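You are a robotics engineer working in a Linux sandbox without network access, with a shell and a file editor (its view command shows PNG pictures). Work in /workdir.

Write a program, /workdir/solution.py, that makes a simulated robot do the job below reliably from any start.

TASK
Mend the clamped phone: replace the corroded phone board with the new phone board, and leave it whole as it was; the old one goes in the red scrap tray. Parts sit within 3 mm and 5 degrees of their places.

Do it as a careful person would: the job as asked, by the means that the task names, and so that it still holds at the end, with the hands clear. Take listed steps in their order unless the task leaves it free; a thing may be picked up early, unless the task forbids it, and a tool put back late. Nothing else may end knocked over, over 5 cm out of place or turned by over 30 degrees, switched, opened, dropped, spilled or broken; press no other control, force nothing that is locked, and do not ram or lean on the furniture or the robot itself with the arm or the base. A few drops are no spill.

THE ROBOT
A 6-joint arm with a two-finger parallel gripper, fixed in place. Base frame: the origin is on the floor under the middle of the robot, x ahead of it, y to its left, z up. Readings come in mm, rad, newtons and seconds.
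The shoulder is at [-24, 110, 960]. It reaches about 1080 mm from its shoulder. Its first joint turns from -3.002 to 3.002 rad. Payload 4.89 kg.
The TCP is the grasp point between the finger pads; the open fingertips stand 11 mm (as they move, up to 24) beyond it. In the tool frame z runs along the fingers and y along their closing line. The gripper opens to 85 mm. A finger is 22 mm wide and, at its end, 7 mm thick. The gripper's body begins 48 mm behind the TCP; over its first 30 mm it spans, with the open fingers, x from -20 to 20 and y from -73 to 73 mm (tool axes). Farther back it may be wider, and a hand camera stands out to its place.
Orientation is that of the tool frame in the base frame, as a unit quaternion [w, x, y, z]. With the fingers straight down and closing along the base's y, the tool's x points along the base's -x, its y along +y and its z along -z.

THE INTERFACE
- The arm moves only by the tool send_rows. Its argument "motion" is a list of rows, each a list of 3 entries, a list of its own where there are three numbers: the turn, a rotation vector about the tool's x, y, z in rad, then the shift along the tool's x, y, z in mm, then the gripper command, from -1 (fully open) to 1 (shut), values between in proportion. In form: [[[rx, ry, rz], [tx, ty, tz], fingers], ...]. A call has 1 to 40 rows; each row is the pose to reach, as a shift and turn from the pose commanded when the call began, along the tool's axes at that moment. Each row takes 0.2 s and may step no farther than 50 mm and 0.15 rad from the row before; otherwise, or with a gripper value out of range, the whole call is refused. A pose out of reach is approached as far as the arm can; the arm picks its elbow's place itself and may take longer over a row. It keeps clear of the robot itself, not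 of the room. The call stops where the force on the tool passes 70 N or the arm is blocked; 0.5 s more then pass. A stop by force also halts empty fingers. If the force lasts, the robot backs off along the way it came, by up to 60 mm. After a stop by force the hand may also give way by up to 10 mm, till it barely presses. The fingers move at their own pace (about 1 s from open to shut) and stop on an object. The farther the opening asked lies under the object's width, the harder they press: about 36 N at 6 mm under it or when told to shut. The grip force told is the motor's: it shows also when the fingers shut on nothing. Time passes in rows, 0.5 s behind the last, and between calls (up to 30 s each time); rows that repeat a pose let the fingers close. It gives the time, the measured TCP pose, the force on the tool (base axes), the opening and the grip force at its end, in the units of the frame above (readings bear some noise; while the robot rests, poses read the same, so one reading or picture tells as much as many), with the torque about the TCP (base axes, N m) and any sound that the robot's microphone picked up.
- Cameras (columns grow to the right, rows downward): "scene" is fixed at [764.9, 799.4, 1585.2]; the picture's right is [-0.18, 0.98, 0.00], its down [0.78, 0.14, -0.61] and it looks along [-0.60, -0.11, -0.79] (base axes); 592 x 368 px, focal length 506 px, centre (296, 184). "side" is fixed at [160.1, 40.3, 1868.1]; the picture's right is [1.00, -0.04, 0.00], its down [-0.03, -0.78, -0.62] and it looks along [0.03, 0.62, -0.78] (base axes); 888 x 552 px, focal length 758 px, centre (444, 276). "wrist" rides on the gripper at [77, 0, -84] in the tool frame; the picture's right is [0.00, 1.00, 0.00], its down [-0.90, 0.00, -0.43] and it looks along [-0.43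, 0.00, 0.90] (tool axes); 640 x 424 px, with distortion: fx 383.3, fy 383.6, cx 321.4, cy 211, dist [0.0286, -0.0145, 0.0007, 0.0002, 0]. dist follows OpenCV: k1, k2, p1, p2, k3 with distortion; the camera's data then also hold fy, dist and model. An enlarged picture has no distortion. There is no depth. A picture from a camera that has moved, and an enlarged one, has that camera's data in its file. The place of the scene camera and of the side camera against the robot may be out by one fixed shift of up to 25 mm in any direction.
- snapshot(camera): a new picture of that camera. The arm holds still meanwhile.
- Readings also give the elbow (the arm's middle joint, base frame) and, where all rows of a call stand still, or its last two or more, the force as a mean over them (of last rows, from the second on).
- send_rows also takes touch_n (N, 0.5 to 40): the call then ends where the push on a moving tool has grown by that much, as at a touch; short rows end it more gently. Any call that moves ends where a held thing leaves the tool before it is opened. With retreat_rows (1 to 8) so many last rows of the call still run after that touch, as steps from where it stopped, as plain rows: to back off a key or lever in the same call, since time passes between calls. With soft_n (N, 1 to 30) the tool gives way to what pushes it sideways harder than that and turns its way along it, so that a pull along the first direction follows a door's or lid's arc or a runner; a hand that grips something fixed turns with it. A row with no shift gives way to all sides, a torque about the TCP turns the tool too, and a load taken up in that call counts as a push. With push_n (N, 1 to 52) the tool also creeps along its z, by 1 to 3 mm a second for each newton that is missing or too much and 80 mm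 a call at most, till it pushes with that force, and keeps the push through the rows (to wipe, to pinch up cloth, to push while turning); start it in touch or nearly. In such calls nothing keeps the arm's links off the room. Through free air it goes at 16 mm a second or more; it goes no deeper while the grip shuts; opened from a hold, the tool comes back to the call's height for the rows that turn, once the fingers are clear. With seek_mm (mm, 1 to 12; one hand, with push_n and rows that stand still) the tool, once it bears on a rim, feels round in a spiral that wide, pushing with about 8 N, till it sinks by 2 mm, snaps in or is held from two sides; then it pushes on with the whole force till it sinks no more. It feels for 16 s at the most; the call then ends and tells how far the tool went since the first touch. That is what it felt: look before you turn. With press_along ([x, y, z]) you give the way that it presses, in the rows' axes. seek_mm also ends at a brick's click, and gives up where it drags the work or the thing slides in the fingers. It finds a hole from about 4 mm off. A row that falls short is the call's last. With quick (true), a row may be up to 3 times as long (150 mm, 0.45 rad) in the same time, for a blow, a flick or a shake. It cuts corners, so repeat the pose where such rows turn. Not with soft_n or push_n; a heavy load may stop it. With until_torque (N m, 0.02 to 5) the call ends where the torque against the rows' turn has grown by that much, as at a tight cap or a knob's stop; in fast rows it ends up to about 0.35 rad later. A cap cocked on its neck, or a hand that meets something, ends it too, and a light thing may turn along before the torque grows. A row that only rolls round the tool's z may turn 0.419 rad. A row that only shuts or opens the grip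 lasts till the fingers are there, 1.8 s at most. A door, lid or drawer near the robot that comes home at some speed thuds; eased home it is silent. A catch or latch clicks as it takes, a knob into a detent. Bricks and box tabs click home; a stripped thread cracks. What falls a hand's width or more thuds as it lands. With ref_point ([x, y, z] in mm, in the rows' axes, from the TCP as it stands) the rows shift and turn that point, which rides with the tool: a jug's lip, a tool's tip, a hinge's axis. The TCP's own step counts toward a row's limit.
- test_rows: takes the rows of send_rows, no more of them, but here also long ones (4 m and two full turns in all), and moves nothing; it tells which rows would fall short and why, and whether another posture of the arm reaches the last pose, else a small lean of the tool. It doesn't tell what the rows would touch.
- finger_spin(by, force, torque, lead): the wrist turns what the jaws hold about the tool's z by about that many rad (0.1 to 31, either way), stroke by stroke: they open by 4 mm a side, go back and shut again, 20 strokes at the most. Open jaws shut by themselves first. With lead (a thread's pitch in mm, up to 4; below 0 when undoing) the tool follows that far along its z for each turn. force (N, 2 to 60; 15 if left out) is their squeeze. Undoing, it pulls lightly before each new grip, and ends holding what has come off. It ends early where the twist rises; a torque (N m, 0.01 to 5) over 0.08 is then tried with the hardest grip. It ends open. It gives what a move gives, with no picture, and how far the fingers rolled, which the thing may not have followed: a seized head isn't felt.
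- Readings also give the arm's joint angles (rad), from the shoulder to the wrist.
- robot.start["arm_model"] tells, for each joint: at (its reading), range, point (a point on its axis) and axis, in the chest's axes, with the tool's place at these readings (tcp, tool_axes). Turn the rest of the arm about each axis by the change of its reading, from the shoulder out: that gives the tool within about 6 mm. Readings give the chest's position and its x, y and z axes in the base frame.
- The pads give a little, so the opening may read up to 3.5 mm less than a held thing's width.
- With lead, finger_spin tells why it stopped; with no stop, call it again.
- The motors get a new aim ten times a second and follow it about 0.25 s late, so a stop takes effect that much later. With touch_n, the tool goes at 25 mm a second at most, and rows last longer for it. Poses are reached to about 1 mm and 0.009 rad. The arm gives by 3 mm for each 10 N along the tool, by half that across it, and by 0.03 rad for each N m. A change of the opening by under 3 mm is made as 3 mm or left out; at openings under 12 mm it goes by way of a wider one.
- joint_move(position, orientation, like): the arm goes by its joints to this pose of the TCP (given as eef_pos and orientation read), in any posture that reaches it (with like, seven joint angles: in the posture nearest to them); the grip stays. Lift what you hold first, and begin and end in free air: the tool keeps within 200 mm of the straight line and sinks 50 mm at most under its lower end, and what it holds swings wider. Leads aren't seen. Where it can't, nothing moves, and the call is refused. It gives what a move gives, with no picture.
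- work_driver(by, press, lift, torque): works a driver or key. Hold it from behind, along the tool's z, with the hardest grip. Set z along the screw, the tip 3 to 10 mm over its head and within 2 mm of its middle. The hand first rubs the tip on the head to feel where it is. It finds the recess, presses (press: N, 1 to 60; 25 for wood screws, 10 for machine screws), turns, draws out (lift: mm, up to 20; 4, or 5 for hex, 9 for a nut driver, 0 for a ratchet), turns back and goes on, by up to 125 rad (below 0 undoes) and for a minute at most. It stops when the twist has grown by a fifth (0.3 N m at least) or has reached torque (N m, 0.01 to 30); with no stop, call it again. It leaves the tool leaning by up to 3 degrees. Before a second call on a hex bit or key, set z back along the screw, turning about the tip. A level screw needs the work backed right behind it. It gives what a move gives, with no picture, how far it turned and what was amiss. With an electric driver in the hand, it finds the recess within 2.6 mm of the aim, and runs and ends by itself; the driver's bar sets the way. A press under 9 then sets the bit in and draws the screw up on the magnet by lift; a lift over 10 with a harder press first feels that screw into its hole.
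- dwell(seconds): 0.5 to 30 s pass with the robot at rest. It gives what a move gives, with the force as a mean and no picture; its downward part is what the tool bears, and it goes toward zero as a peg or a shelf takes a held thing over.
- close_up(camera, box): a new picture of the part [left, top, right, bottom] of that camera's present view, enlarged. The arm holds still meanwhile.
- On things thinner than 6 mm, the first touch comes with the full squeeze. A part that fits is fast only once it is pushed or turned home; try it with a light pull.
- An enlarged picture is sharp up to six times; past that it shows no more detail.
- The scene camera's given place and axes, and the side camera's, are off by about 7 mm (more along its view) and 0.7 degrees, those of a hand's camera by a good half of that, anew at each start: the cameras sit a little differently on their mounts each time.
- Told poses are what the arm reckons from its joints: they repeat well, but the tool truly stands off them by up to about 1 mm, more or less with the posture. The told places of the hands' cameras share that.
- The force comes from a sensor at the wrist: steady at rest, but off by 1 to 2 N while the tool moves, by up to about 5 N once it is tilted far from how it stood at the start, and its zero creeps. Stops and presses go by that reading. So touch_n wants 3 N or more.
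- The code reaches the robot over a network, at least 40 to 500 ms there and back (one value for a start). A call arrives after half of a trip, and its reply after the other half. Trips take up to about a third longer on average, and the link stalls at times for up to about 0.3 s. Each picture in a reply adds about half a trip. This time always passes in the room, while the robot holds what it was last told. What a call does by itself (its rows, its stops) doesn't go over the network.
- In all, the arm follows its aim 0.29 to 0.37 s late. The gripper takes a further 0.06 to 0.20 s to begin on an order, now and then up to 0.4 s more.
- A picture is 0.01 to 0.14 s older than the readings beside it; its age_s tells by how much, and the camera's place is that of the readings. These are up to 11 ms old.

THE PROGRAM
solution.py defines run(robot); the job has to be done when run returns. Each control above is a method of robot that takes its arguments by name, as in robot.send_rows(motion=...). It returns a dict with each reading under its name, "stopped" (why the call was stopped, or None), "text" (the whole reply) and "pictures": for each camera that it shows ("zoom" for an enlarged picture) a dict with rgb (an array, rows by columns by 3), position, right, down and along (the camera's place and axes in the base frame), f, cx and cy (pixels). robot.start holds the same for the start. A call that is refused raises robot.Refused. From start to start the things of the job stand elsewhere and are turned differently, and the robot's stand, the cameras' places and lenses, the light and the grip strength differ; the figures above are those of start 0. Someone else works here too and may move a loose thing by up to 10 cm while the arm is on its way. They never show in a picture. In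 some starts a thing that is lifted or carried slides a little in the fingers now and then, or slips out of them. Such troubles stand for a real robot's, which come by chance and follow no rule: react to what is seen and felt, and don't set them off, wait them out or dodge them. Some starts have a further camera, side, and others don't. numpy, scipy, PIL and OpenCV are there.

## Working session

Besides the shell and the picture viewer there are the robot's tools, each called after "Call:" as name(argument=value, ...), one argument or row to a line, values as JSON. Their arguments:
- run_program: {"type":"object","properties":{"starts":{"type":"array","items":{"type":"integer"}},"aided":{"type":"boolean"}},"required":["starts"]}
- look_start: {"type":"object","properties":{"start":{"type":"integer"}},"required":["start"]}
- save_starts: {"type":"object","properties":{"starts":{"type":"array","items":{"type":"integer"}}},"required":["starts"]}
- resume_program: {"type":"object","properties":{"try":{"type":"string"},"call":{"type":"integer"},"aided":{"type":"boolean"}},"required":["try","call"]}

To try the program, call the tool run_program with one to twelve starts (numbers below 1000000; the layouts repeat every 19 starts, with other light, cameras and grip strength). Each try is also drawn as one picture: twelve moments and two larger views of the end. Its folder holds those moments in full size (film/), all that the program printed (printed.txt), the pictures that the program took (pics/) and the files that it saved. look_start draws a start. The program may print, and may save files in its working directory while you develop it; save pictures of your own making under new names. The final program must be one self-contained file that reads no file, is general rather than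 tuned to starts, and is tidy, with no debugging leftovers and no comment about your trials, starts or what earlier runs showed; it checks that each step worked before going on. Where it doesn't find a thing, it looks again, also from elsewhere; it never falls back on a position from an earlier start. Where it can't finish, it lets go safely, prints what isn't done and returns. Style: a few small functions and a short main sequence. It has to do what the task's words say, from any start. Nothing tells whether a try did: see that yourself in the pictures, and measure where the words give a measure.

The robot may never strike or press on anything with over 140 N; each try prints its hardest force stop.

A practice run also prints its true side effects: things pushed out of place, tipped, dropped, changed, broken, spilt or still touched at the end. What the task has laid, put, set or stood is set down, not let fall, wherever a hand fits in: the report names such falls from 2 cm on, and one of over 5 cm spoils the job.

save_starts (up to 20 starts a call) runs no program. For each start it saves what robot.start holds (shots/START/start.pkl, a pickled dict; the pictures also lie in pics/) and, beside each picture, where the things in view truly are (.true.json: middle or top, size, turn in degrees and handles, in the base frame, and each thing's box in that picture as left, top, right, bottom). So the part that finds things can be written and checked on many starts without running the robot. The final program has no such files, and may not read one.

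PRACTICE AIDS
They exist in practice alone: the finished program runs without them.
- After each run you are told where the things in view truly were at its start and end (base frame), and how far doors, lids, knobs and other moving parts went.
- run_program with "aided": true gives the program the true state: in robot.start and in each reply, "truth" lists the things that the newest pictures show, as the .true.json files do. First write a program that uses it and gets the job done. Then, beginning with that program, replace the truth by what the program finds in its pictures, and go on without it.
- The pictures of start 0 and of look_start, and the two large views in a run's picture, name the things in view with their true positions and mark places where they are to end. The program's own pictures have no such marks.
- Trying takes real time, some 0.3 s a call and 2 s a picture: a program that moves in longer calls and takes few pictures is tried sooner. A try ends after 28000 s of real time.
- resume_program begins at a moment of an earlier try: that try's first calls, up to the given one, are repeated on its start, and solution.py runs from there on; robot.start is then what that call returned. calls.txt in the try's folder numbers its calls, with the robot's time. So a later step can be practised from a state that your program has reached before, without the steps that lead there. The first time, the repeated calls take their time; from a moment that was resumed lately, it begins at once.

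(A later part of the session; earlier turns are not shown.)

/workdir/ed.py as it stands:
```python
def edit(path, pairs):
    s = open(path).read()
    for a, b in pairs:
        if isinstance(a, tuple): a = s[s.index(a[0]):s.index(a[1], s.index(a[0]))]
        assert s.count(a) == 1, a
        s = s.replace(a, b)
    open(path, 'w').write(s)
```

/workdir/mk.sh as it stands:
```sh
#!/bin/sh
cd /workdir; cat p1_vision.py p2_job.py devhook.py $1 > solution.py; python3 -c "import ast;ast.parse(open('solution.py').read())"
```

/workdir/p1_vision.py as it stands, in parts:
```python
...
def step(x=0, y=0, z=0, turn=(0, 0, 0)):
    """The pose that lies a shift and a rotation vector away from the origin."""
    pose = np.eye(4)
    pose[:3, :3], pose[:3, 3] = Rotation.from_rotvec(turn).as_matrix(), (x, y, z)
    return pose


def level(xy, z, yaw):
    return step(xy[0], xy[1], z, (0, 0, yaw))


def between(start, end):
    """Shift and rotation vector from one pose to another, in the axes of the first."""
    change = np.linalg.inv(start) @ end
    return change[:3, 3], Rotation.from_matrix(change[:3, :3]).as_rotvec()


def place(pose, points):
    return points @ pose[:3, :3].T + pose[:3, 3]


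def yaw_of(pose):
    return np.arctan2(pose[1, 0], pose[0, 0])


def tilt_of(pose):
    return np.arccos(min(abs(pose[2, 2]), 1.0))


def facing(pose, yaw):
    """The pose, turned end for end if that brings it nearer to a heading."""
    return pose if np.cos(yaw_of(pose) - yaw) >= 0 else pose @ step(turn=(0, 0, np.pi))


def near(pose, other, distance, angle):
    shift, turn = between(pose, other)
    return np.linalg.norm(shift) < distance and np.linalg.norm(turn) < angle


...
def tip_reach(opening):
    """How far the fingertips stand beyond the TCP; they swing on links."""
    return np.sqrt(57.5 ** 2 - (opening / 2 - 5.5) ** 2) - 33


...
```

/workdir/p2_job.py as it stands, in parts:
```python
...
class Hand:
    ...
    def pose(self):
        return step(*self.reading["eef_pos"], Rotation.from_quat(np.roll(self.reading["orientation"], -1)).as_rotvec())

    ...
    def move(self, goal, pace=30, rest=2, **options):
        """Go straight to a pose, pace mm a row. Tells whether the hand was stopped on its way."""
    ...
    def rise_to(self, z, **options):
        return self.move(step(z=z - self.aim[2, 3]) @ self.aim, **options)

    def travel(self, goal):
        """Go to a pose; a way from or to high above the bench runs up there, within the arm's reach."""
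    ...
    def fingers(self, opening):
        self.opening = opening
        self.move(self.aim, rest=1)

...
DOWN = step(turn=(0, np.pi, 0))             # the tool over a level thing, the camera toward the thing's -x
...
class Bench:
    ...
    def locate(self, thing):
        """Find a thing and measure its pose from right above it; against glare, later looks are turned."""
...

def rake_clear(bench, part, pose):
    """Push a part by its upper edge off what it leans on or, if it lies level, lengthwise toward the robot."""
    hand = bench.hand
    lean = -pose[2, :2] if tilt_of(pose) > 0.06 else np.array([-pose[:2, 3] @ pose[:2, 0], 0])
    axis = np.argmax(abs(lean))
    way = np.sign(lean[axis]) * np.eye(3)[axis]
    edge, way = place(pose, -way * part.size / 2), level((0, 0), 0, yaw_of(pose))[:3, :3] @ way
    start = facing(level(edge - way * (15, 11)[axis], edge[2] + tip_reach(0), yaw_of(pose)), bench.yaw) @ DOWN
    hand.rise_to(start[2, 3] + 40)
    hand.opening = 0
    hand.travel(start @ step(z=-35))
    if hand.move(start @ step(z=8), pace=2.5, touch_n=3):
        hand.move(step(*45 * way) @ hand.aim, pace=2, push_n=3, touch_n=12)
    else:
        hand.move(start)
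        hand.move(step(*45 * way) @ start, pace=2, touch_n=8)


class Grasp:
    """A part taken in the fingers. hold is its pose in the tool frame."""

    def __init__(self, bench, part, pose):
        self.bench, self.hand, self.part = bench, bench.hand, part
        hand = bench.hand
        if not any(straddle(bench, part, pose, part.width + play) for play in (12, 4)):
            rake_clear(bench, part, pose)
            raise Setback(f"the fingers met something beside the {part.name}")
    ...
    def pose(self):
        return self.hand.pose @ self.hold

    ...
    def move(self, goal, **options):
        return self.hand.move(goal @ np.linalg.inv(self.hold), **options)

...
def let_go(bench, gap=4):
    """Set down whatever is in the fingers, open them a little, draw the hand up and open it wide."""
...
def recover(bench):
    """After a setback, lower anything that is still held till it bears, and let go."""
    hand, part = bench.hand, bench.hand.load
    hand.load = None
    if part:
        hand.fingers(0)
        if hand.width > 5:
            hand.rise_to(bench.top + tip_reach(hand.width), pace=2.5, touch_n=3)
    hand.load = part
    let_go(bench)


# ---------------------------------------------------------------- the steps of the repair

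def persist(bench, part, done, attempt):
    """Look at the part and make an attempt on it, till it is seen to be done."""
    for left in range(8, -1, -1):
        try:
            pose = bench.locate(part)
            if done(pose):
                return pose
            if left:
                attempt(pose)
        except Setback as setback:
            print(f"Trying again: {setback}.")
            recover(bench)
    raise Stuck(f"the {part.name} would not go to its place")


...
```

View /workdir/view/a.png

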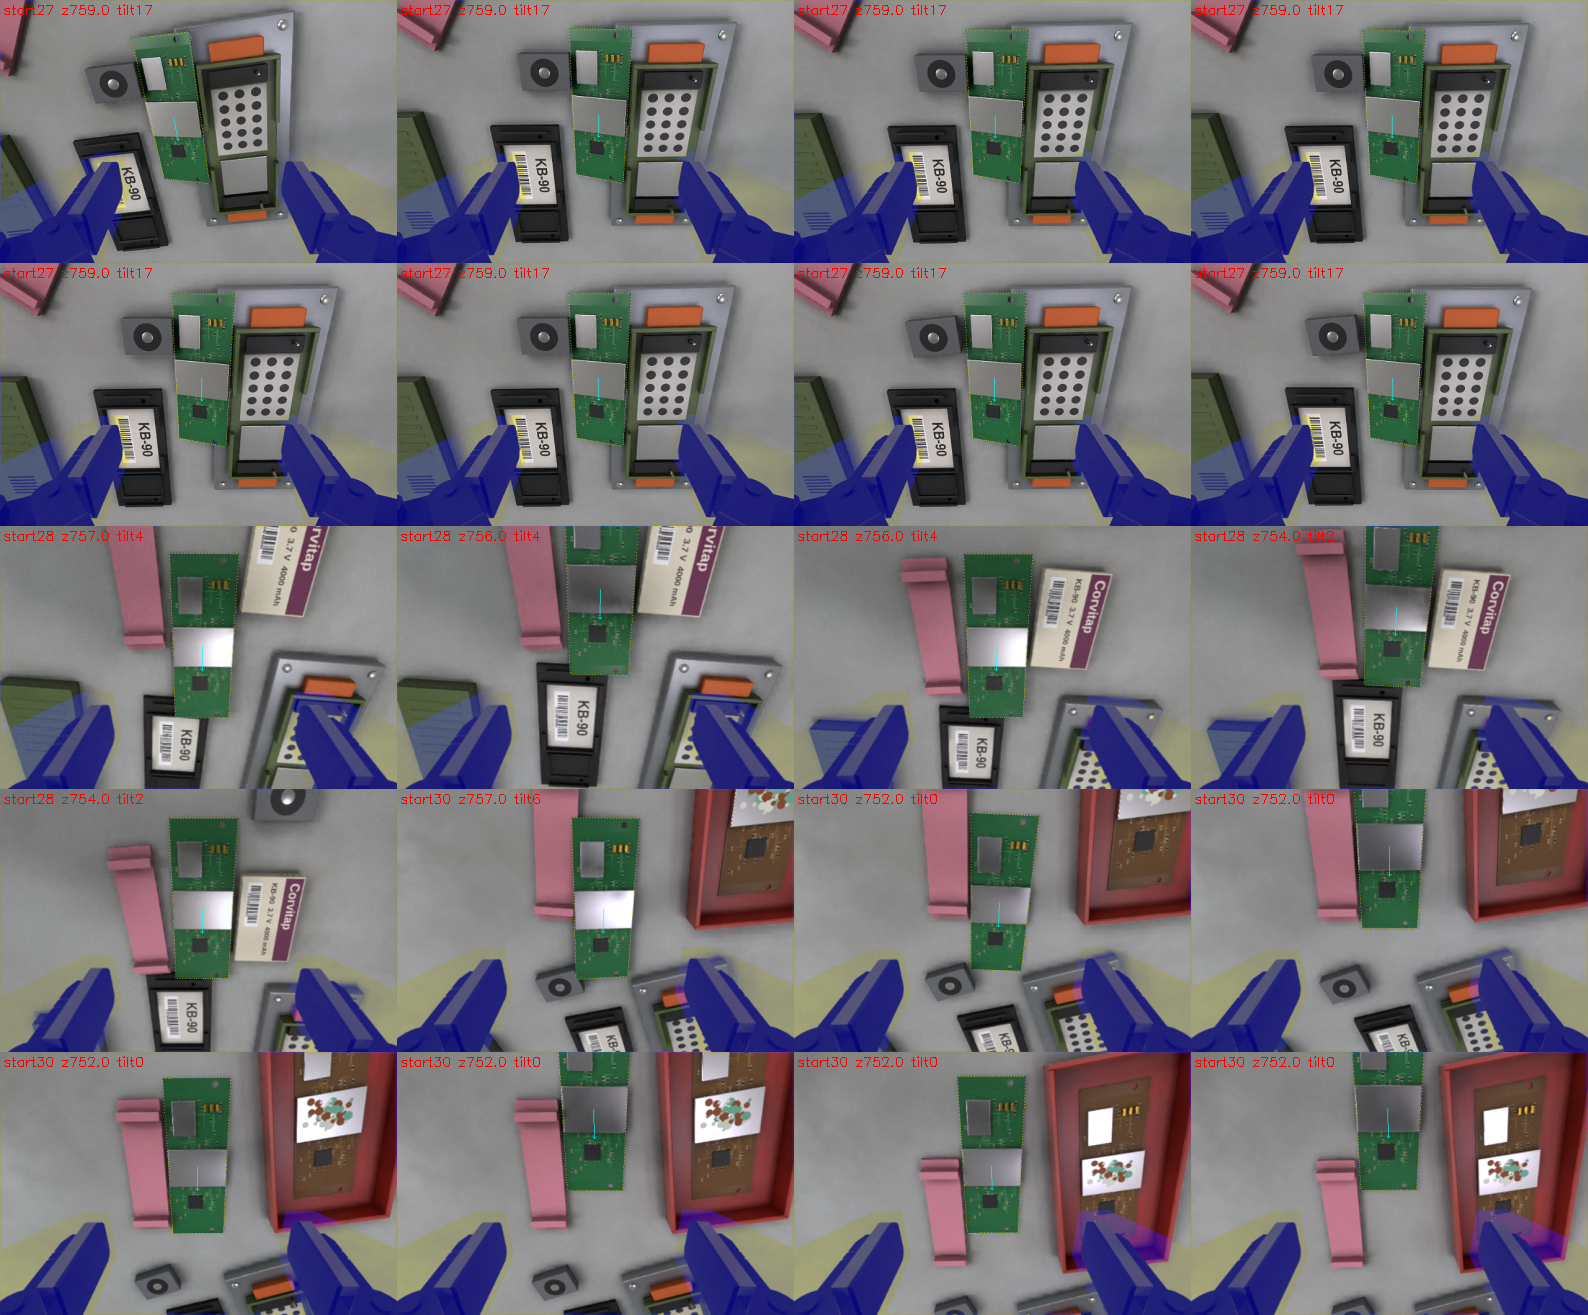

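```bash
cd /workdir && python3 - <<'E'
from ed import edit
edit('p2_job.py', [
(("def rake_clear(", "class Grasp:"), '''def rake(bench, part, pose, way):
    """Push a part along its length or width with the shut fingers. Tells whether they went all the way."""
    hand, axis = bench.hand, np.argmax(np.abs(way))
    way = np.sign(way[axis]) * np.eye(3)[axis]
    edge, way = place(pose, -way * part.size / 2), level((0, 0), 0, yaw_of(pose))[:3, :3] @ way
    start = facing(level(edge - way * (15, 11)[axis], edge[2] + tip_reach(0), yaw_of(pose)), bench.yaw) @ DOWN
    hand.rise_to(start[2, 3] + 40)
    hand.opening = 0
    hand.travel(start @ step(z=-35))
    if hand.move(start @ step(z=8), pace=2.5, touch_n=3):
        return not hand.move(step(*45 * way) @ hand.aim, pace=2, push_n=3, touch_n=12)
    hand.move(start)
    return not hand.move(step(*45 * way) @ start, pace=2, touch_n=8)


def make_room(bench, part, pose):
    """Rake a part downhill off what it leans on, or else lengthwise away from the phone."""
    downhill, outward = -pose[2, :2], -between(pose, bench.phone)[0][0]
    for way in [downhill] * int(tilt_of(pose) > 0.06) + [(outward, 0), (-outward, 0)]:
        if rake(bench, part, pose, way):
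            return


'''),
("            rake_clear(bench, part, pose)\n", "            make_room(bench, part, pose)\n"),
("for left in range(8, -1, -1):", "for left in range(12, -1, -1):"),
])
E
./mk.sh
```

```text
(no output)
```

Call:
run_program(
  starts=[19,32,33,34,35,36,37,38,39,40,41,42],
  aided=true,
)

```text
start 19: the program ran to its end; ended at 614 s after 305 calls; force stops 0; side effects: none; picture: runs/027_start19/film.png
truly, at the start (base frame, mm): new phone board middle [248.0, 646.0, 763.0], turned 33.0 degrees; inner frame middle [329.0, 842.0, 774.0], turned 45.0 degrees; ribbed phone cover middle [329.0, 842.0, 781.0], turned 45.0 degrees; red scrap tray top [78.0, 699.0, 754.0], turned 62.0 degrees; board rest middle [248.0, 646.0, 755.0], turned 33.0 degrees
truly, at the end (base frame, mm): new phone board middle [329.0, 842.0, 770.0], turned 45.0 degrees; inner frame middle [329.0, 842.0, 774.0], turned 45.0 degrees; ribbed phone cover middle [329.0, 842.0, 781.0], turned 45.0 degrees; corroded phone board middle [78.0, 699.0, 756.0], turned 62.0 degrees; red scrap tray top [78.0, 699.0, 754.0], turned 62.0 degrees; board rest middle [248.0, 646.0, 755.0], turned 33.0 degrees; red scrap tray middle [78.0, 699.0, 760.0], turned 62.0 degrees; phone leaflet middle [109.0, 1036.0, 883.0], turned 45.0 degrees
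The phone is mended, and the corroded board is in the scrap tray.

start 32: the program ran to its end; ended at 594 s after 319 calls; force stops 0; side effects: none; picture: runs/027_start32/film.png
truly, at the start (base frame, mm): new phone board middle [337.0, 609.0, 763.0], turned 39.0 degrees; inner frame middle [364.0, 807.0, 774.0], turned 45.0 degrees; ribbed phone cover middle [364.0, 807.0, 781.0], turned 45.0 degrees; red scrap tray top [185.0, 715.0, 754.0], turned 34.0 degrees; red scrap tray middle [185.0, 715.0, 760.0], turned 34.0 degrees; phone leaflet middle [88.0, 902.0, 883.0], turned 44.0 degrees
truly, at the end (base frame, mm): new phone board middle [364.0, 806.0, 770.0], turned 45.0 degrees; inner frame middle [364.0, 807.0, 774.0], turned 45.0 degrees; ribbed phone cover middle [364.0, 807.0, 781.0], turned 45.0 degrees; corroded phone board middle [185.0, 715.0, 756.0], turned 34.0 degrees; red scrap tray top [185.0, 715.0, 754.0], turned 34.0 degrees; board rest middle [334.0, 612.0, 755.0], turned 38.0 degrees; red scrap tray middle [185.0, 715.0, 760.0], turned 34.0 degrees; phone leaflet middle [88.0, 902.0, 883.0], turned 44.0 degrees
Trying again: the fingers missed the loudspeaker.
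The phone is mended, and the corroded board is in the scrap tray.

start 33: the program ran to its end; ended at 647 s after 318 calls; force stops 0; side effects: none; picture: runs/027_start33/film.png
truly, at the start (base frame, mm): new phone board middle [381.0, 556.0, 763.0], turned 54.0 degrees; inner frame middle [364.0, 736.0, 774.0], turned 45.0 degrees; ribbed phone cover middle [364.0, 736.0, 781.0], turned 45.0 degrees; red scrap tray top [129.0, 599.0, 754.0], turned 48.0 degrees
truly, at the end (base frame, mm): new phone board middle [364.0, 737.0, 770.0], turned 45.0 degrees; inner frame middle [364.0, 736.0, 774.0], turned 45.0 degrees; ribbed phone cover middle [364.0, 736.0, 781.0], turned 45.0 degrees; corroded phone board middle [128.0, 600.0, 756.0], turned 49.0 degrees; red scrap tray top [129.0, 599.0, 754.0], turned 48.0 degrees; board rest middle [381.0, 556.0, 755.0], turned 54.0 degrees; phone leaflet middle [90.0, 861.0, 883.0], turned 49.0 degrees; red scrap tray middle [129.0, 599.0, 760.0], turned 48.0 degrees; tall cell comb middle [590.0, 899.0, 762.0], turned 135.0 degrees; flat cell comb middle [499.0, 991.0, 754.0], turned 135.0 degrees
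The phone is mended, and the corroded board is in the scrap tray.

start 34: the program ran to its end; ended at 638 s after 310 calls; force stops 0; side effects: none; picture: runs/027_start34/film.png
truly, at the start (base frame, mm): new phone board middle [218.0, 639.0, 763.0], turned 37.0 degrees; inner frame middle [364.0, 736.0, 774.0], turned 45.0 degrees; ribbed phone cover middle [364.0, 736.0, 781.0], turned 45.0 degrees; red scrap tray top [399.0, 514.0, 754.0], turned -153.0 degrees
truly, at the end (base frame, mm): new phone board middle [364.0, 736.0, 770.0], turned 45.0 degrees; inner frame middle [364.0, 736.0, 774.0], turned 45.0 degrees; ribbed phone cover middle [364.0, 736.0, 781.0], turned 45.0 degrees; corroded phone board middle [399.0, 514.0, 756.0], turned 27.0 degrees; red scrap tray top [399.0, 514.0, 754.0], turned -153.0 degrees; phone leaflet middle [176.0, 890.0, 883.0], turned 33.0 degrees; board rest middle [218.0, 639.0, 755.0], turned 37.0 degrees; red scrap tray middle [399.0, 514.0, 760.0], turned -153.0 degrees; tall cell comb middle [590.0, 899.0, 762.0], turned 135.0 degrees; flat cell comb middle [499.0, 991.0, 754.0], turned 135.0 degrees
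The phone is mended, and the corroded board is in the scrap tray.

start 35: the program ran to its end; ended at 556 s after 306 calls; force stops 0; side effects: none; picture: runs/027_start35/film.png
truly, at the start (base frame, mm): new phone board middle [449.0, 605.0, 763.0], turned 41.0 degrees; inner frame middle [470.0, 772.0, 774.0], turned 45.0 degrees; ribbed phone cover middle [470.0, 772.0, 781.0], turned 45.0 degrees; red scrap tray top [242.0, 699.0, 754.0], turned -118.0 degrees; red scrap tray middle [242.0, 699.0, 760.0], turned -118.0 degrees
truly, at the end (base frame, mm): new phone board middle [470.0, 772.0, 770.0], turned 45.0 degrees; inner frame middle [470.0, 772.0, 774.0], turned 45.0 degrees; ribbed phone cover middle [470.0, 772.0, 781.0], turned 45.0 degrees; corroded phone board middle [242.0, 699.0, 756.0], turned 61.0 degrees; red scrap tray top [242.0, 699.0, 754.0], turned -118.0 degrees; board rest middle [449.0, 605.0, 755.0], turned 41.0 degrees; red scrap tray middle [242.0, 699.0, 760.0], turned -118.0 degrees; phone leaflet middle [276.0, 993.0, 883.0], turned 44.0 degrees
The phone is mended, and the corroded board is in the scrap tray.

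start 36: the program ran to its end; ended at 732 s after 324 calls; force stops 0; side effects: none; picture: runs/027_start36/film.png
truly, at the start (base frame, mm): new phone board middle [206.0, 576.0, 763.0], turned 71.0 degrees; inner frame middle [293.0, 736.0, 774.0], turned 45.0 degrees; ribbed phone cover middle [293.0, 736.0, 781.0], turned 45.0 degrees; red scrap tray top [74.0, 637.0, 754.0], turned 43.0 degrees; red scrap tray middle [74.0, 637.0, 760.0], turned 43.0 degrees
truly, at the end (base frame, mm): new phone board middle [293.0, 737.0, 770.0], turned 45.0 degrees; inner frame middle [293.0, 736.0, 774.0], turned 45.0 degrees; ribbed phone cover middle [293.0, 736.0, 781.0], turned 45.0 degrees; corroded phone board middle [75.0, 637.0, 756.0], turned 43.0 degrees; red scrap tray top [74.0, 637.0, 754.0], turned 43.0 degrees; board rest middle [206.0, 576.0, 755.0], turned 71.0 degrees; phone leaflet middle [64.0, 929.0, 883.0], turned 43.0 degrees; red scrap tray middle [74.0, 637.0, 760.0], turned 43.0 degrees; tall cell comb middle [520.0, 899.0, 762.0], turned 135.0 degrees; flat cell comb middle [428.0, 991.0, 754.0], turned 135.0 degrees
Trying again: the fingers met something beside the inner frame.
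The phone is mended, and the corroded board is in the scrap tray.

start 37: the program ran to its end; ended at 573 s after 304 calls; force stops 0; side effects: none; picture: runs/027_start37/film.png
truly, at the start (base frame, mm): new phone board middle [486.0, 233.0, 763.0], turned -10.0 degrees; inner frame middle [678.0, 363.0, 774.0], turned 0.0 degrees; ribbed phone cover middle [678.0, 363.0, 781.0], turned 0.0 degrees; red scrap tray top [423.0, 452.0, 754.0], turned 14.0 degrees; red scrap tray middle [423.0, 452.0, 760.0], turned 14.0 degrees; phone leaflet middle [588.0, 653.0, 883.0], turned 4.0 degrees
truly, at the end (base frame, mm): new phone board middle [678.0, 362.0, 770.0], turned 0.0 degrees; inner frame middle [678.0, 363.0, 774.0], turned 0.0 degrees; ribbed phone cover middle [678.0, 363.0, 781.0], turned 0.0 degrees; corroded phone board middle [423.0, 452.0, 756.0], turned 14.0 degrees; red scrap tray top [423.0, 452.0, 754.0], turned 14.0 degrees; phone leaflet middle [588.0, 653.0, 883.0], turned 4.0 degrees; board rest middle [486.0, 233.0, 755.0], turned -10.0 degrees; tall cell comb middle [953.0, 318.0, 762.0], turned 90.0 degrees; red scrap tray middle [423.0, 452.0, 760.0], turned 14.0 degrees; flat cell comb middle [953.0, 448.0, 754.0], turned 90.0 degrees
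The phone is mended, and the corroded board is in the scrap tray.

start 38: the program ran to its end; ended at 598 s after 318 calls; force stops 0; side effects: none; picture: runs/027_start38/film.png
truly, at the start (base frame, mm): new phone board middle [248.0, 646.0, 763.0], turned 33.0 degrees; inner frame middle [329.0, 842.0, 774.0], turned 45.0 degrees; ribbed phone cover middle [329.0, 842.0, 781.0], turned 45.0 degrees; red scrap tray top [78.0, 699.0, 754.0], turned 62.0 degrees; red scrap tray middle [78.0, 699.0, 760.0], turned 62.0 degrees
truly, at the end (base frame, mm): new phone board middle [328.0, 842.0, 770.0], turned 45.0 degrees; inner frame middle [329.0, 842.0, 774.0], turned 45.0 degrees; ribbed phone cover middle [329.0, 842.0, 781.0], turned 45.0 degrees; corroded phone board middle [78.0, 699.0, 756.0], turned 62.0 degrees; red scrap tray top [78.0, 699.0, 754.0], turned 62.0 degrees; board rest middle [248.0, 646.0, 755.0], turned 33.0 degrees; red scrap tray middle [78.0, 699.0, 760.0], turned 62.0 degrees; phone leaflet middle [109.0, 1036.0, 883.0], turned 45.0 degrees
Trying again: the fingers missed the loudspeaker.
The phone is mended, and the corroded board is in the scrap tray.

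start 39: the program ran to its end; ended at 682 s after 304 calls; force stops 0; side effects: none; picture: runs/027_start39/film.png
truly, at the start (base frame, mm): new phone board middle [323.0, 585.0, 763.0], turned 19.0 degrees; inner frame middle [328.0, 772.0, 774.0], turned 45.0 degrees; ribbed phone cover middle [328.0, 772.0, 781.0], turned 45.0 degrees; red scrap tray top [76.0, 643.0, 754.0], turned 19.0 degrees
truly, at the end (base frame, mm): new phone board middle [329.0, 772.0, 770.0], turned 45.0 degrees; inner frame middle [328.0, 772.0, 774.0], turned 45.0 degrees; ribbed phone cover middle [328.0, 772.0, 781.0], turned 45.0 degrees; corroded phone board middle [75.0, 643.0, 756.0], turned 19.0 degrees; red scrap tray top [76.0, 643.0, 754.0], turned 19.0 degrees; board rest middle [323.0, 585.0, 755.0], turned 19.0 degrees; phone leaflet middle [137.0, 975.0, 883.0], turned 46.0 degrees; red scrap tray middle [76.0, 643.0, 760.0], turned 19.0 degrees; tall cell comb middle [555.0, 934.0, 762.0], turned 135.0 degrees; flat cell comb middle [463.0, 1026.0, 754.0], turned 135.0 degrees
The phone is mended, and the corroded board is in the scrap tray.

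start 40: the program ran to its end; ended at 612 s after 324 calls; force stops 0; side effects: none; picture: runs/027_start40/film.png
truly, at the start (base frame, mm): new phone board middle [411.0, 479.0, 763.0], turned 42.0 degrees; inner frame middle [435.0, 736.0, 774.0], turned 45.0 degrees; ribbed phone cover middle [435.0, 736.0, 781.0], turned 45.0 degrees; red scrap tray top [223.0, 679.0, 754.0], turned 28.0 degrees; red scrap tray middle [223.0, 679.0, 760.0], turned 28.0 degrees
truly, at the end (base frame, mm): new phone board middle [435.0, 737.0, 770.0], turned 45.0 degrees; inner frame middle [435.0, 736.0, 774.0], turned 45.0 degrees; ribbed phone cover middle [435.0, 736.0, 781.0], turned 46.0 degrees; corroded phone board middle [224.0, 680.0, 756.0], turned 27.0 degrees; red scrap tray top [223.0, 679.0, 754.0], turned 28.0 degrees; red scrap tray middle [223.0, 679.0, 760.0], turned 28.0 degrees; board rest middle [411.0, 479.0, 755.0], turned 42.0 degrees; phone leaflet middle [149.0, 874.0, 883.0], turned 44.0 degrees; tall cell comb middle [661.0, 899.0, 762.0], turned 135.0 degrees
Trying again: the battery slipped from the fingers.
The phone is mended, and the corroded board is in the scrap tray.

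start 41: the program ran to its end; ended at 671 s after 305 calls; force stops 0; side effects: none; picture: runs/027_start41/film.png
truly, at the start (base frame, mm): new phone board middle [204.0, 607.0, 763.0], turned 49.0 degrees; inner frame middle [329.0, 771.0, 774.0], turned 45.0 degrees; ribbed phone cover middle [329.0, 771.0, 781.0], turned 45.0 degrees; red scrap tray top [336.0, 461.0, 754.0], turned 65.0 degrees; board rest middle [204.0, 607.0, 755.0], turned 49.0 degrees; red scrap tray middle [336.0, 461.0, 760.0], turned 65.0 degrees
truly, at the end (base frame, mm): new phone board middle [329.0, 771.0, 770.0], turned 45.0 degrees; inner frame middle [329.0, 771.0, 774.0], turned 45.0 degrees; ribbed phone cover middle [329.0, 771.0, 781.0], turned 45.0 degrees; corroded phone board middle [336.0, 461.0, 756.0], turned 65.0 degrees; red scrap tray top [336.0, 461.0, 754.0], turned 65.0 degrees; phone leaflet middle [160.0, 915.0, 883.0], turned 30.0 degrees; board rest middle [204.0, 607.0, 755.0], turned 49.0 degrees; red scrap tray middle [336.0, 461.0, 760.0], turned 65.0 degrees; tall cell comb middle [555.0, 934.0, 762.0], turned 135.0 degrees; flat cell comb middle [463.0, 1026.0, 754.0], turned 135.0 degrees
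The phone is mended, and the corroded board is in the scrap tray.

start 42: the program ran to its end; ended at 615 s after 304 calls; force stops 0; side effects: none; picture: runs/027_start42/film.png
truly, at the start (base frame, mm): new phone board middle [210.0, 625.0, 763.0], turned 17.0 degrees; inner frame middle [329.0, 842.0, 774.0], turned 45.0 degrees; ribbed phone cover middle [329.0, 842.0, 781.0], turned 45.0 degrees; red scrap tray top [113.0, 732.0, 754.0], turned 25.0 degrees
truly, at the end (base frame, mm): new phone board middle [329.0, 842.0, 770.0], turned 45.0 degrees; inner frame middle [329.0, 842.0, 774.0], turned 45.0 degrees; ribbed phone cover middle [329.0, 842.0, 781.0], turned 45.0 degrees; corroded phone board middle [114.0, 732.0, 756.0], turned 24.0 degrees; red scrap tray top [113.0, 732.0, 754.0], turned 25.0 degrees; board rest middle [210.0, 625.0, 755.0], turned 17.0 degrees; red scrap tray middle [113.0, 732.0, 760.0], turned 25.0 degrees; phone leaflet middle [69.0, 992.0, 883.0], turned 38.0 degrees
The phone is mended, and the corroded board is in the scrap tray.
```

```bash
cd /workdir && f() { sed 's/stopped in row/S/; s/: the force on the tool changed by as much//; s/T=[^]]*]//; s/  */ /g' | cut -c1-150; }; echo 32; grep -B7 -A8 Trying runs/027_start32/log.txt | grep -v -e look_from -e rate | f; echo 33; grep -e INSPECT runs/027_start33/log.txt | awk '{print $2}' | uniq -c | tr '\n' ' '; grep -c LOWER runs/027_start33/log.txt; grep -e LOWER runs/027_start33/log.txt | tail -8 | f; echo 40; grep -B4 -A8 Trying runs/027_start40/log.txt | grep -v -e look_from -e rate | f
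```

```text
32
INSPECT loudspeaker [304.47 691.55 748.79] ypr[44.92 0. 0. ] | true [304. 690. 750.] y45.0 tilt0
 264 t=489.6 straddle/travel p=[304.5 691.5 804.9] F=[0.0, 0.4, 0.5] w=48.0 
 265 t=492.7 attempt/straddle p=[304.2 691.9 774.4] F=[-0.2, -0.1, 0.3] w=48.0 {'touch_n': 4} 
 266 t=494.6 attempt/fingers p=[304.2 691.9 774.5] F=[0.0, 0.0, 0.1] w=0.0 
 267 t=495.9 attempt/fingers p=[304.2 691.9 774.5] F=[-0.2, 0.0, -0.3] w=7.9 
PRINT Trying again: the fingers missed the loudspeaker.
 268 t=497.4 recover/let_go/rise_to p=[304. 691.6 839.7] F=[0.2, -0.2, -0.8] w=7.9 
INSPECT loudspeaker [263.53 611.88 750.49] ypr[47.81 0. 0. ] | true [264. 611. 750.] y47.0 tilt0
33
      1 new       3 cover       3 loudspeaker       3 battery       3 inner       1 scrap       2 corroded       1 scrap       2 new       2 inner       2 battery       2 loudspeaker       2 cover 14
LOWER new board 3 [ 0.2 -0.08 0.58] [ 0.15 -0.01 -0.39]
LOWER new board 8 [ 0.11 -0.05 0.58] [ 0.05 0.03 -0.39]
LOWER new board 3 [ 0.19 -0.4 -1.61] [-0.33 0.06 -0.07]
LOWER new board 8 [ 0.13 -0.19 -2.1 ] [0.05 0.4 0.08]
LOWER inner frame 3 [ 0.47 -0.28 -2.97] [-0.02 -0.23 0.27]
LOWER battery 3 [0.21 0.16 0.92] [ 0. -0.06 0.05]
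LOWER loudspeaker 3 [0.38 0.1 0.41] [ 0.08 -0.04 -0.17]
LOWER cover 3 [0.46 0.16 1.09] [ 0.1 0.23 -0.11]
40
 107 t=201.6 straddle/travel p=[424.2 723.2 828.9] F=[0.0, 0.0, 0.3] w=54.1 
 108 t=204.9 attempt/straddle p=[424.2 723.5 798.7] F=[-0.3, 0.1, 0.5] w=54.1 {'touch_n': 4} 
 109 t=207.0 attempt/fingers p=[423.7 724. 799. ] F=[-0.6, -0.3, 3.1] w=42.2 ['heard: pop']
 110 t=208.9 take_off/attempt p=[424.2 723.9 812.7] F=[-0.6, -0.1, -0.4] w=21.1 S 6: the held thing left the tool; the commande 
PRINT Trying again: the battery slipped from the fingers.
 111 t=210.0 take_off/recover/fingers p=[424.2 724. 812.7] F=[-0.6, -0.3, -0.5] w=0.0 
 112 t=211.3 recover/let_go/fingers p=[424.2 724. 812.7] F=[-0.5, -0.1, -0.5] w=8.2 
 113 t=212.2 recover/let_go/rise_to p=[424.2 724.1 839.9] F=[-0.2, 0.3, -0.2] w=8.2 
INSPECT battery [423.15 723.61 776.14] ypr[44.55 0. 0. ] | true [422. 724. 776.] y45.0 tilt0
```

```bash
cd /workdir && python3 - <<'E'
from ed import edit
edit('p2_job.py', [
("            make_room(bench, part, pose)\n", '''            let_go(bench)
            if near(bench.locate(part), pose, 5, 0.1):
                make_room(bench, part, pose)
'''),
])
E
./mk.sh
```

```text
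(no output)
```

Call:
run_program(
  starts=[43,44,45,46,47,48,49,50,51,52,53,54],
  aided=true,
)

```text
start 43: the program ran to its end; ended at 582 s after 309 calls; force stops 0; side effects: none; picture: runs/028_start43/film.png
truly, at the start (base frame, mm): new phone board middle [344.0, 621.0, 763.0], turned 68.0 degrees; inner frame middle [364.0, 807.0, 774.0], turned 45.0 degrees; ribbed phone cover middle [364.0, 807.0, 781.0], turned 45.0 degrees; red scrap tray top [131.0, 681.0, 754.0], turned 33.0 degrees; red scrap tray middle [131.0, 681.0, 760.0], turned 33.0 degrees
truly, at the end (base frame, mm): new phone board middle [364.0, 807.0, 770.0], turned 45.0 degrees; inner frame middle [364.0, 807.0, 774.0], turned 45.0 degrees; ribbed phone cover middle [364.0, 807.0, 781.0], turned 45.0 degrees; corroded phone board middle [132.0, 682.0, 756.0], turned 34.0 degrees; red scrap tray top [131.0, 681.0, 754.0], turned 33.0 degrees; board rest middle [344.0, 621.0, 755.0], turned 68.0 degrees; red scrap tray middle [131.0, 681.0, 760.0], turned 33.0 degrees; phone leaflet middle [139.0, 957.0, 883.0], turned 45.0 degrees
The phone is mended, and the corroded board is in the scrap tray.

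start 44: the program ran to its end; ended at 678 s after 362 calls; force stops 0; side effects: none; picture: runs/028_start44/film.png
truly, at the start (base frame, mm): new phone board middle [389.0, 601.0, 763.0], turned 52.0 degrees; inner frame middle [400.0, 771.0, 774.0], turned 45.0 degrees; ribbed phone cover middle [400.0, 771.0, 781.0], turned 45.0 degrees; red scrap tray top [198.0, 738.0, 754.0], turned 28.0 degrees
truly, at the end (base frame, mm): new phone board middle [399.0, 772.0, 770.0], turned 45.0 degrees; inner frame middle [400.0, 771.0, 774.0], turned 45.0 degrees; ribbed phone cover middle [400.0, 771.0, 781.0], turned 45.0 degrees; corroded phone board middle [198.0, 738.0, 756.0], turned 28.0 degrees; red scrap tray top [198.0, 738.0, 754.0], turned 28.0 degrees; board rest middle [389.0, 601.0, 755.0], turned 52.0 degrees; red scrap tray middle [198.0, 738.0, 760.0], turned 28.0 degrees; phone leaflet middle [67.0, 868.0, 883.0], turned 45.0 degrees
Trying again: the fingers met something beside the cover.
The phone is mended, and the corroded board is in the scrap tray.

start 45: the program ran to its end; ended at 565 s after 304 calls; force stops 0; side effects: none; picture: runs/028_start45/film.png
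truly, at the start (base frame, mm): new phone board middle [112.0, 677.0, 763.0], turned 20.0 degrees; inner frame middle [258.0, 842.0, 774.0], turned 45.0 degrees; ribbed phone cover middle [258.0, 842.0, 781.0], turned 45.0 degrees; red scrap tray top [154.0, 887.0, 754.0], turned -131.0 degrees
truly, at the end (base frame, mm): new phone board middle [258.0, 842.0, 770.0], turned 45.0 degrees; inner frame middle [258.0, 842.0, 774.0], turned 45.0 degrees; ribbed phone cover middle [258.0, 842.0, 781.0], turned 45.0 degrees; corroded phone board middle [153.0, 887.0, 756.0], turned 49.0 degrees; red scrap tray top [154.0, 887.0, 754.0], turned -131.0 degrees; red scrap tray middle [154.0, 887.0, 760.0], turned -131.0 degrees; board rest middle [112.0, 677.0, 755.0], turned 20.0 degrees; phone leaflet middle [-1.0, 993.0, 883.0], turned 49.0 degrees
The phone is mended, and the corroded board is in the scrap tray.

start 46: the program ran to its end; ended at 564 s after 305 calls; force stops 0; side effects: none; picture: runs/028_start46/film.png
truly, at the start (base frame, mm): new phone board middle [380.0, 473.0, 763.0], turned 8.0 degrees; inner frame middle [364.0, 665.0, 774.0], turned 45.0 degrees; ribbed phone cover middle [364.0, 665.0, 781.0], turned 45.0 degrees; red scrap tray top [126.0, 517.0, 754.0], turned 43.0 degrees
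truly, at the end (base frame, mm): new phone board middle [364.0, 666.0, 770.0], turned 45.0 degrees; inner frame middle [364.0, 665.0, 774.0], turned 45.0 degrees; ribbed phone cover middle [364.0, 665.0, 781.0], turned 45.0 degrees; corroded phone board middle [126.0, 516.0, 756.0], turned 43.0 degrees; red scrap tray top [126.0, 517.0, 754.0], turned 43.0 degrees; phone leaflet middle [132.0, 839.0, 883.0], turned 39.0 degrees; board rest middle [380.0, 473.0, 755.0], turned 8.0 degrees; tall cell comb middle [590.0, 828.0, 762.0], turned 135.0 degrees; flat cell comb middle [499.0, 920.0, 754.0], turned 135.0 degrees; red scrap tray middle [126.0, 517.0, 760.0], turned 43.0 degrees
The phone is mended, and the corroded board is in the scrap tray.

start 47: the program ran to its end; ended at 624 s after 330 calls; force stops 0; side effects: none; picture: runs/028_start47/film.png
truly, at the start (base frame, mm): new phone board middle [437.0, 537.0, 763.0], turned 52.0 degrees; inner frame middle [435.0, 736.0, 774.0], turned 45.0 degrees; ribbed phone cover middle [435.0, 736.0, 781.0], turned 45.0 degrees; red scrap tray top [231.0, 694.0, 754.0], turned 65.0 degrees; red scrap tray middle [231.0, 694.0, 760.0], turned 65.0 degrees
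truly, at the end (base frame, mm): new phone board middle [435.0, 736.0, 770.0], turned 45.0 degrees; inner frame middle [435.0, 736.0, 774.0], turned 45.0 degrees; ribbed phone cover middle [435.0, 736.0, 781.0], turned 45.0 degrees; corroded phone board middle [231.0, 694.0, 756.0], turned 65.0 degrees; red scrap tray top [231.0, 694.0, 754.0], turned 65.0 degrees; board rest middle [437.0, 537.0, 755.0], turned 52.0 degrees; red scrap tray middle [231.0, 694.0, 760.0], turned 65.0 degrees; phone leaflet middle [105.0, 844.0, 883.0], turned 41.0 degrees; tall cell comb middle [661.0, 899.0, 762.0], turned 135.0 degrees
Trying again: the battery slipped from the fingers.
The phone is mended, and the corroded board is in the scrap tray.

start 48: the program ran to its end; ended at 641 s after 306 calls; force stops 0; side effects: none; picture: runs/028_start48/film.png
truly, at the start (base frame, mm): new phone board middle [248.0, 644.0, 763.0], turned 28.0 degrees; inner frame middle [293.0, 807.0, 774.0], turned 45.0 degrees; ribbed phone cover middle [293.0, 807.0, 781.0], turned 45.0 degrees; red scrap tray top [56.0, 705.0, 754.0], turned 52.0 degrees; red scrap tray middle [56.0, 705.0, 760.0], turned 52.0 degrees; phone leaflet middle [4.0, 904.0, 883.0], turned 48.0 degrees
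truly, at the end (base frame, mm): new phone board middle [293.0, 807.0, 770.0], turned 45.0 degrees; inner frame middle [293.0, 807.0, 774.0], turned 45.0 degrees; ribbed phone cover middle [293.0, 807.0, 781.0], turned 45.0 degrees; corroded phone board middle [56.0, 705.0, 756.0], turned 53.0 degrees; red scrap tray top [56.0, 705.0, 754.0], turned 52.0 degrees; board rest middle [248.0, 644.0, 755.0], turned 28.0 degrees; red scrap tray middle [56.0, 705.0, 760.0], turned 52.0 degrees; phone leaflet middle [4.0, 904.0, 883.0], turned 48.0 degrees; tall cell comb middle [519.0, 970.0, 762.0], turned 135.0 degrees
The phone is mended, and the corroded board is in the scrap tray.

start 49: the program ran to its end; ended at 600 s after 331 calls; force stops 0; side effects: none; picture: runs/028_start49/film.png
truly, at the start (base frame, mm): new phone board middle [220.0, 504.0, 763.0], turned 23.0 degrees; inner frame middle [329.0, 701.0, 774.0], turned 45.0 degrees; ribbed phone cover middle [329.0, 701.0, 781.0], turned 45.0 degrees; red scrap tray top [131.0, 606.0, 754.0], turned 33.0 degrees; red scrap tray middle [131.0, 606.0, 760.0], turned 33.0 degrees
truly, at the end (base frame, mm): new phone board middle [329.0, 701.0, 770.0], turned 45.0 degrees; inner frame middle [329.0, 701.0, 774.0], turned 45.0 degrees; ribbed phone cover middle [329.0, 701.0, 781.0], turned 45.0 degrees; corroded phone board middle [131.0, 606.0, 756.0], turned 33.0 degrees; red scrap tray top [131.0, 606.0, 754.0], turned 33.0 degrees; phone leaflet middle [123.0, 909.0, 883.0], turned 37.0 degrees; red scrap tray middle [131.0, 606.0, 760.0], turned 33.0 degrees; board rest middle [220.0, 504.0, 755.0], turned 23.0 degrees; tall cell comb middle [555.0, 863.0, 762.0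], turned 135.0 degrees; flat cell comb middle [463.0, 955.0, 754.0], turned 135.0 degrees
Trying again: the battery slipped from the fingers.
The phone is mended, and the corroded board is in the scrap tray.

start 50: the program ran to its end; ended at 610 s after 319 calls; force stops 0; side effects: none; picture: runs/028_start50/film.png
truly, at the start (base frame, mm): new phone board middle [276.0, 534.0, 763.0], turned 31.0 degrees; inner frame middle [293.0, 665.0, 774.0], turned 45.0 degrees; ribbed phone cover middle [293.0, 665.0, 781.0], turned 45.0 degrees; red scrap tray top [99.0, 555.0, 754.0], turned 51.0 degrees
truly, at the end (base frame, mm): new phone board middle [294.0, 666.0, 770.0], turned 45.0 degrees; inner frame middle [293.0, 665.0, 774.0], turned 45.0 degrees; ribbed phone cover middle [293.0, 665.0, 781.0], turned 45.0 degrees; corroded phone board middle [99.0, 555.0, 756.0], turned 51.0 degrees; red scrap tray top [99.0, 555.0, 754.0], turned 51.0 degrees; board rest middle [276.0, 534.0, 755.0], turned 31.0 degrees; phone leaflet middle [39.0, 810.0, 883.0], turned 51.0 degrees; red scrap tray middle [99.0, 555.0, 760.0], turned 51.0 degrees; tall cell comb middle [520.0, 828.0, 762.0], turned 135.0 degrees; flat cell comb middle [428.0, 920.0, 754.0], turned 135.0 degrees
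Trying again: the fingers missed the loudspeaker.
The phone is mended, and the corroded board is in the scrap tray.

start 51: the program ran to its end; ended at 552 s after 306 calls; force stops 0; side effects: none; picture: runs/028_start51/film.png
truly, at the start (base frame, mm): new phone board middle [337.0, 609.0, 763.0], turned 39.0 degrees; inner frame middle [364.0, 807.0, 774.0], turned 45.0 degrees; ribbed phone cover middle [364.0, 807.0, 781.0], turned 45.0 degrees; red scrap tray top [185.0, 715.0, 754.0], turned 34.0 degrees
truly, at the end (base frame, mm): new phone board middle [364.0, 807.0, 770.0], turned 45.0 degrees; inner frame middle [364.0, 807.0, 774.0], turned 45.0 degrees; ribbed phone cover middle [364.0, 807.0, 781.0], turned 45.0 degrees; corroded phone board middle [185.0, 715.0, 756.0], turned 34.0 degrees; red scrap tray top [185.0, 715.0, 754.0], turned 34.0 degrees; board rest middle [337.0, 610.0, 755.0], turned 39.0 degrees; red scrap tray middle [185.0, 715.0, 760.0], turned 34.0 degrees; phone leaflet middle [88.0, 902.0, 883.0], turned 44.0 degrees
The phone is mended, and the corroded board is in the scrap tray.

start 52: the program ran to its end; ended at 610 s after 306 calls; force stops 0; side effects: none; picture: runs/028_start52/film.png
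truly, at the start (base frame, mm): new phone board middle [381.0, 556.0, 763.0], turned 54.0 degrees; inner frame middle [364.0, 736.0, 774.0], turned 45.0 degrees; ribbed phone cover middle [364.0, 736.0, 781.0], turned 45.0 degrees; red scrap tray top [129.0, 599.0, 754.0], turned 48.0 degrees; red scrap tray middle [129.0, 599.0, 760.0], turned 48.0 degrees; phone leaflet middle [90.0, 861.0, 883.0], turned 49.0 degrees
truly, at the end (base frame, mm): new phone board middle [364.0, 737.0, 770.0], turned 45.0 degrees; inner frame middle [364.0, 736.0, 774.0], turned 45.0 degrees; ribbed phone cover middle [364.0, 736.0, 781.0], turned 45.0 degrees; red scrap tray top [129.0, 599.0, 754.0], turned 48.0 degrees; board rest middle [381.0, 556.0, 755.0], turned 54.0 degrees; phone leaflet middle [90.0, 861.0, 883.0], turned 49.0 degrees; red scrap tray middle [129.0, 599.0, 760.0], turned 48.0 degrees; tall cell comb middle [590.0, 899.0, 762.0], turned 135.0 degrees; flat cell comb middle [499.0, 991.0, 754.0], turned 135.0 degrees
The phone is mended, and the corroded board is in the scrap tray.

start 53: the program ran to its end; ended at 584 s after 304 calls; force stops 0; side effects: none; picture: runs/028_start53/film.png
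truly, at the start (base frame, mm): new phone board middle [218.0, 639.0, 763.0], turned 37.0 degrees; inner frame middle [364.0, 736.0, 774.0], turned 45.0 degrees; ribbed phone cover middle [364.0, 736.0, 781.0], turned 45.0 degrees; red scrap tray top [399.0, 514.0, 754.0], turned -153.0 degrees; red scrap tray middle [399.0, 514.0, 760.0], turned -153.0 degrees
truly, at the end (base frame, mm): new phone board middle [364.0, 737.0, 770.0], turned 45.0 degrees; inner frame middle [364.0, 736.0, 774.0], turned 45.0 degrees; ribbed phone cover middle [364.0, 736.0, 781.0], turned 45.0 degrees; corroded phone board middle [399.0, 514.0, 756.0], turned 27.0 degrees; red scrap tray top [399.0, 514.0, 754.0], turned -153.0 degrees; phone leaflet middle [176.0, 890.0, 883.0], turned 33.0 degrees; board rest middle [218.0, 639.0, 755.0], turned 37.0 degrees; red scrap tray middle [399.0, 514.0, 760.0], turned -153.0 degrees; tall cell comb middle [590.0, 899.0, 762.0], turned 135.0 degrees; flat cell comb middle [499.0, 991.0, 754.0], turned 135.0 degrees
The phone is mended, and the corroded board is in the scrap tray.

start 54: the program ran to its end; ended at 639 s after 306 calls; force stops 0; side effects: none; picture: runs/028_start54/film.png
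truly, at the start (base frame, mm): new phone board middle [449.0, 605.0, 763.0], turned 41.0 degrees; inner frame middle [470.0, 771.0, 774.0], turned 45.0 degrees; ribbed phone cover middle [470.0, 771.0, 781.0], turned 45.0 degrees; red scrap tray top [243.0, 699.0, 754.0], turned -118.0 degrees; red scrap tray middle [243.0, 699.0, 760.0], turned -118.0 degrees
truly, at the end (base frame, mm): new phone board middle [470.0, 772.0, 770.0], turned 45.0 degrees; inner frame middle [470.0, 771.0, 774.0], turned 45.0 degrees; ribbed phone cover middle [470.0, 771.0, 781.0], turned 45.0 degrees; corroded phone board middle [243.0, 699.0, 756.0], turned 62.0 degrees; red scrap tray top [243.0, 699.0, 754.0], turned -118.0 degrees; board rest middle [449.0, 605.0, 755.0], turned 41.0 degrees; red scrap tray middle [243.0, 699.0, 760.0], turned -118.0 degrees; phone leaflet middle [276.0, 992.0, 883.0], turned 44.0 degrees
The phone is mended, and the corroded board is in the scrap tray.
```

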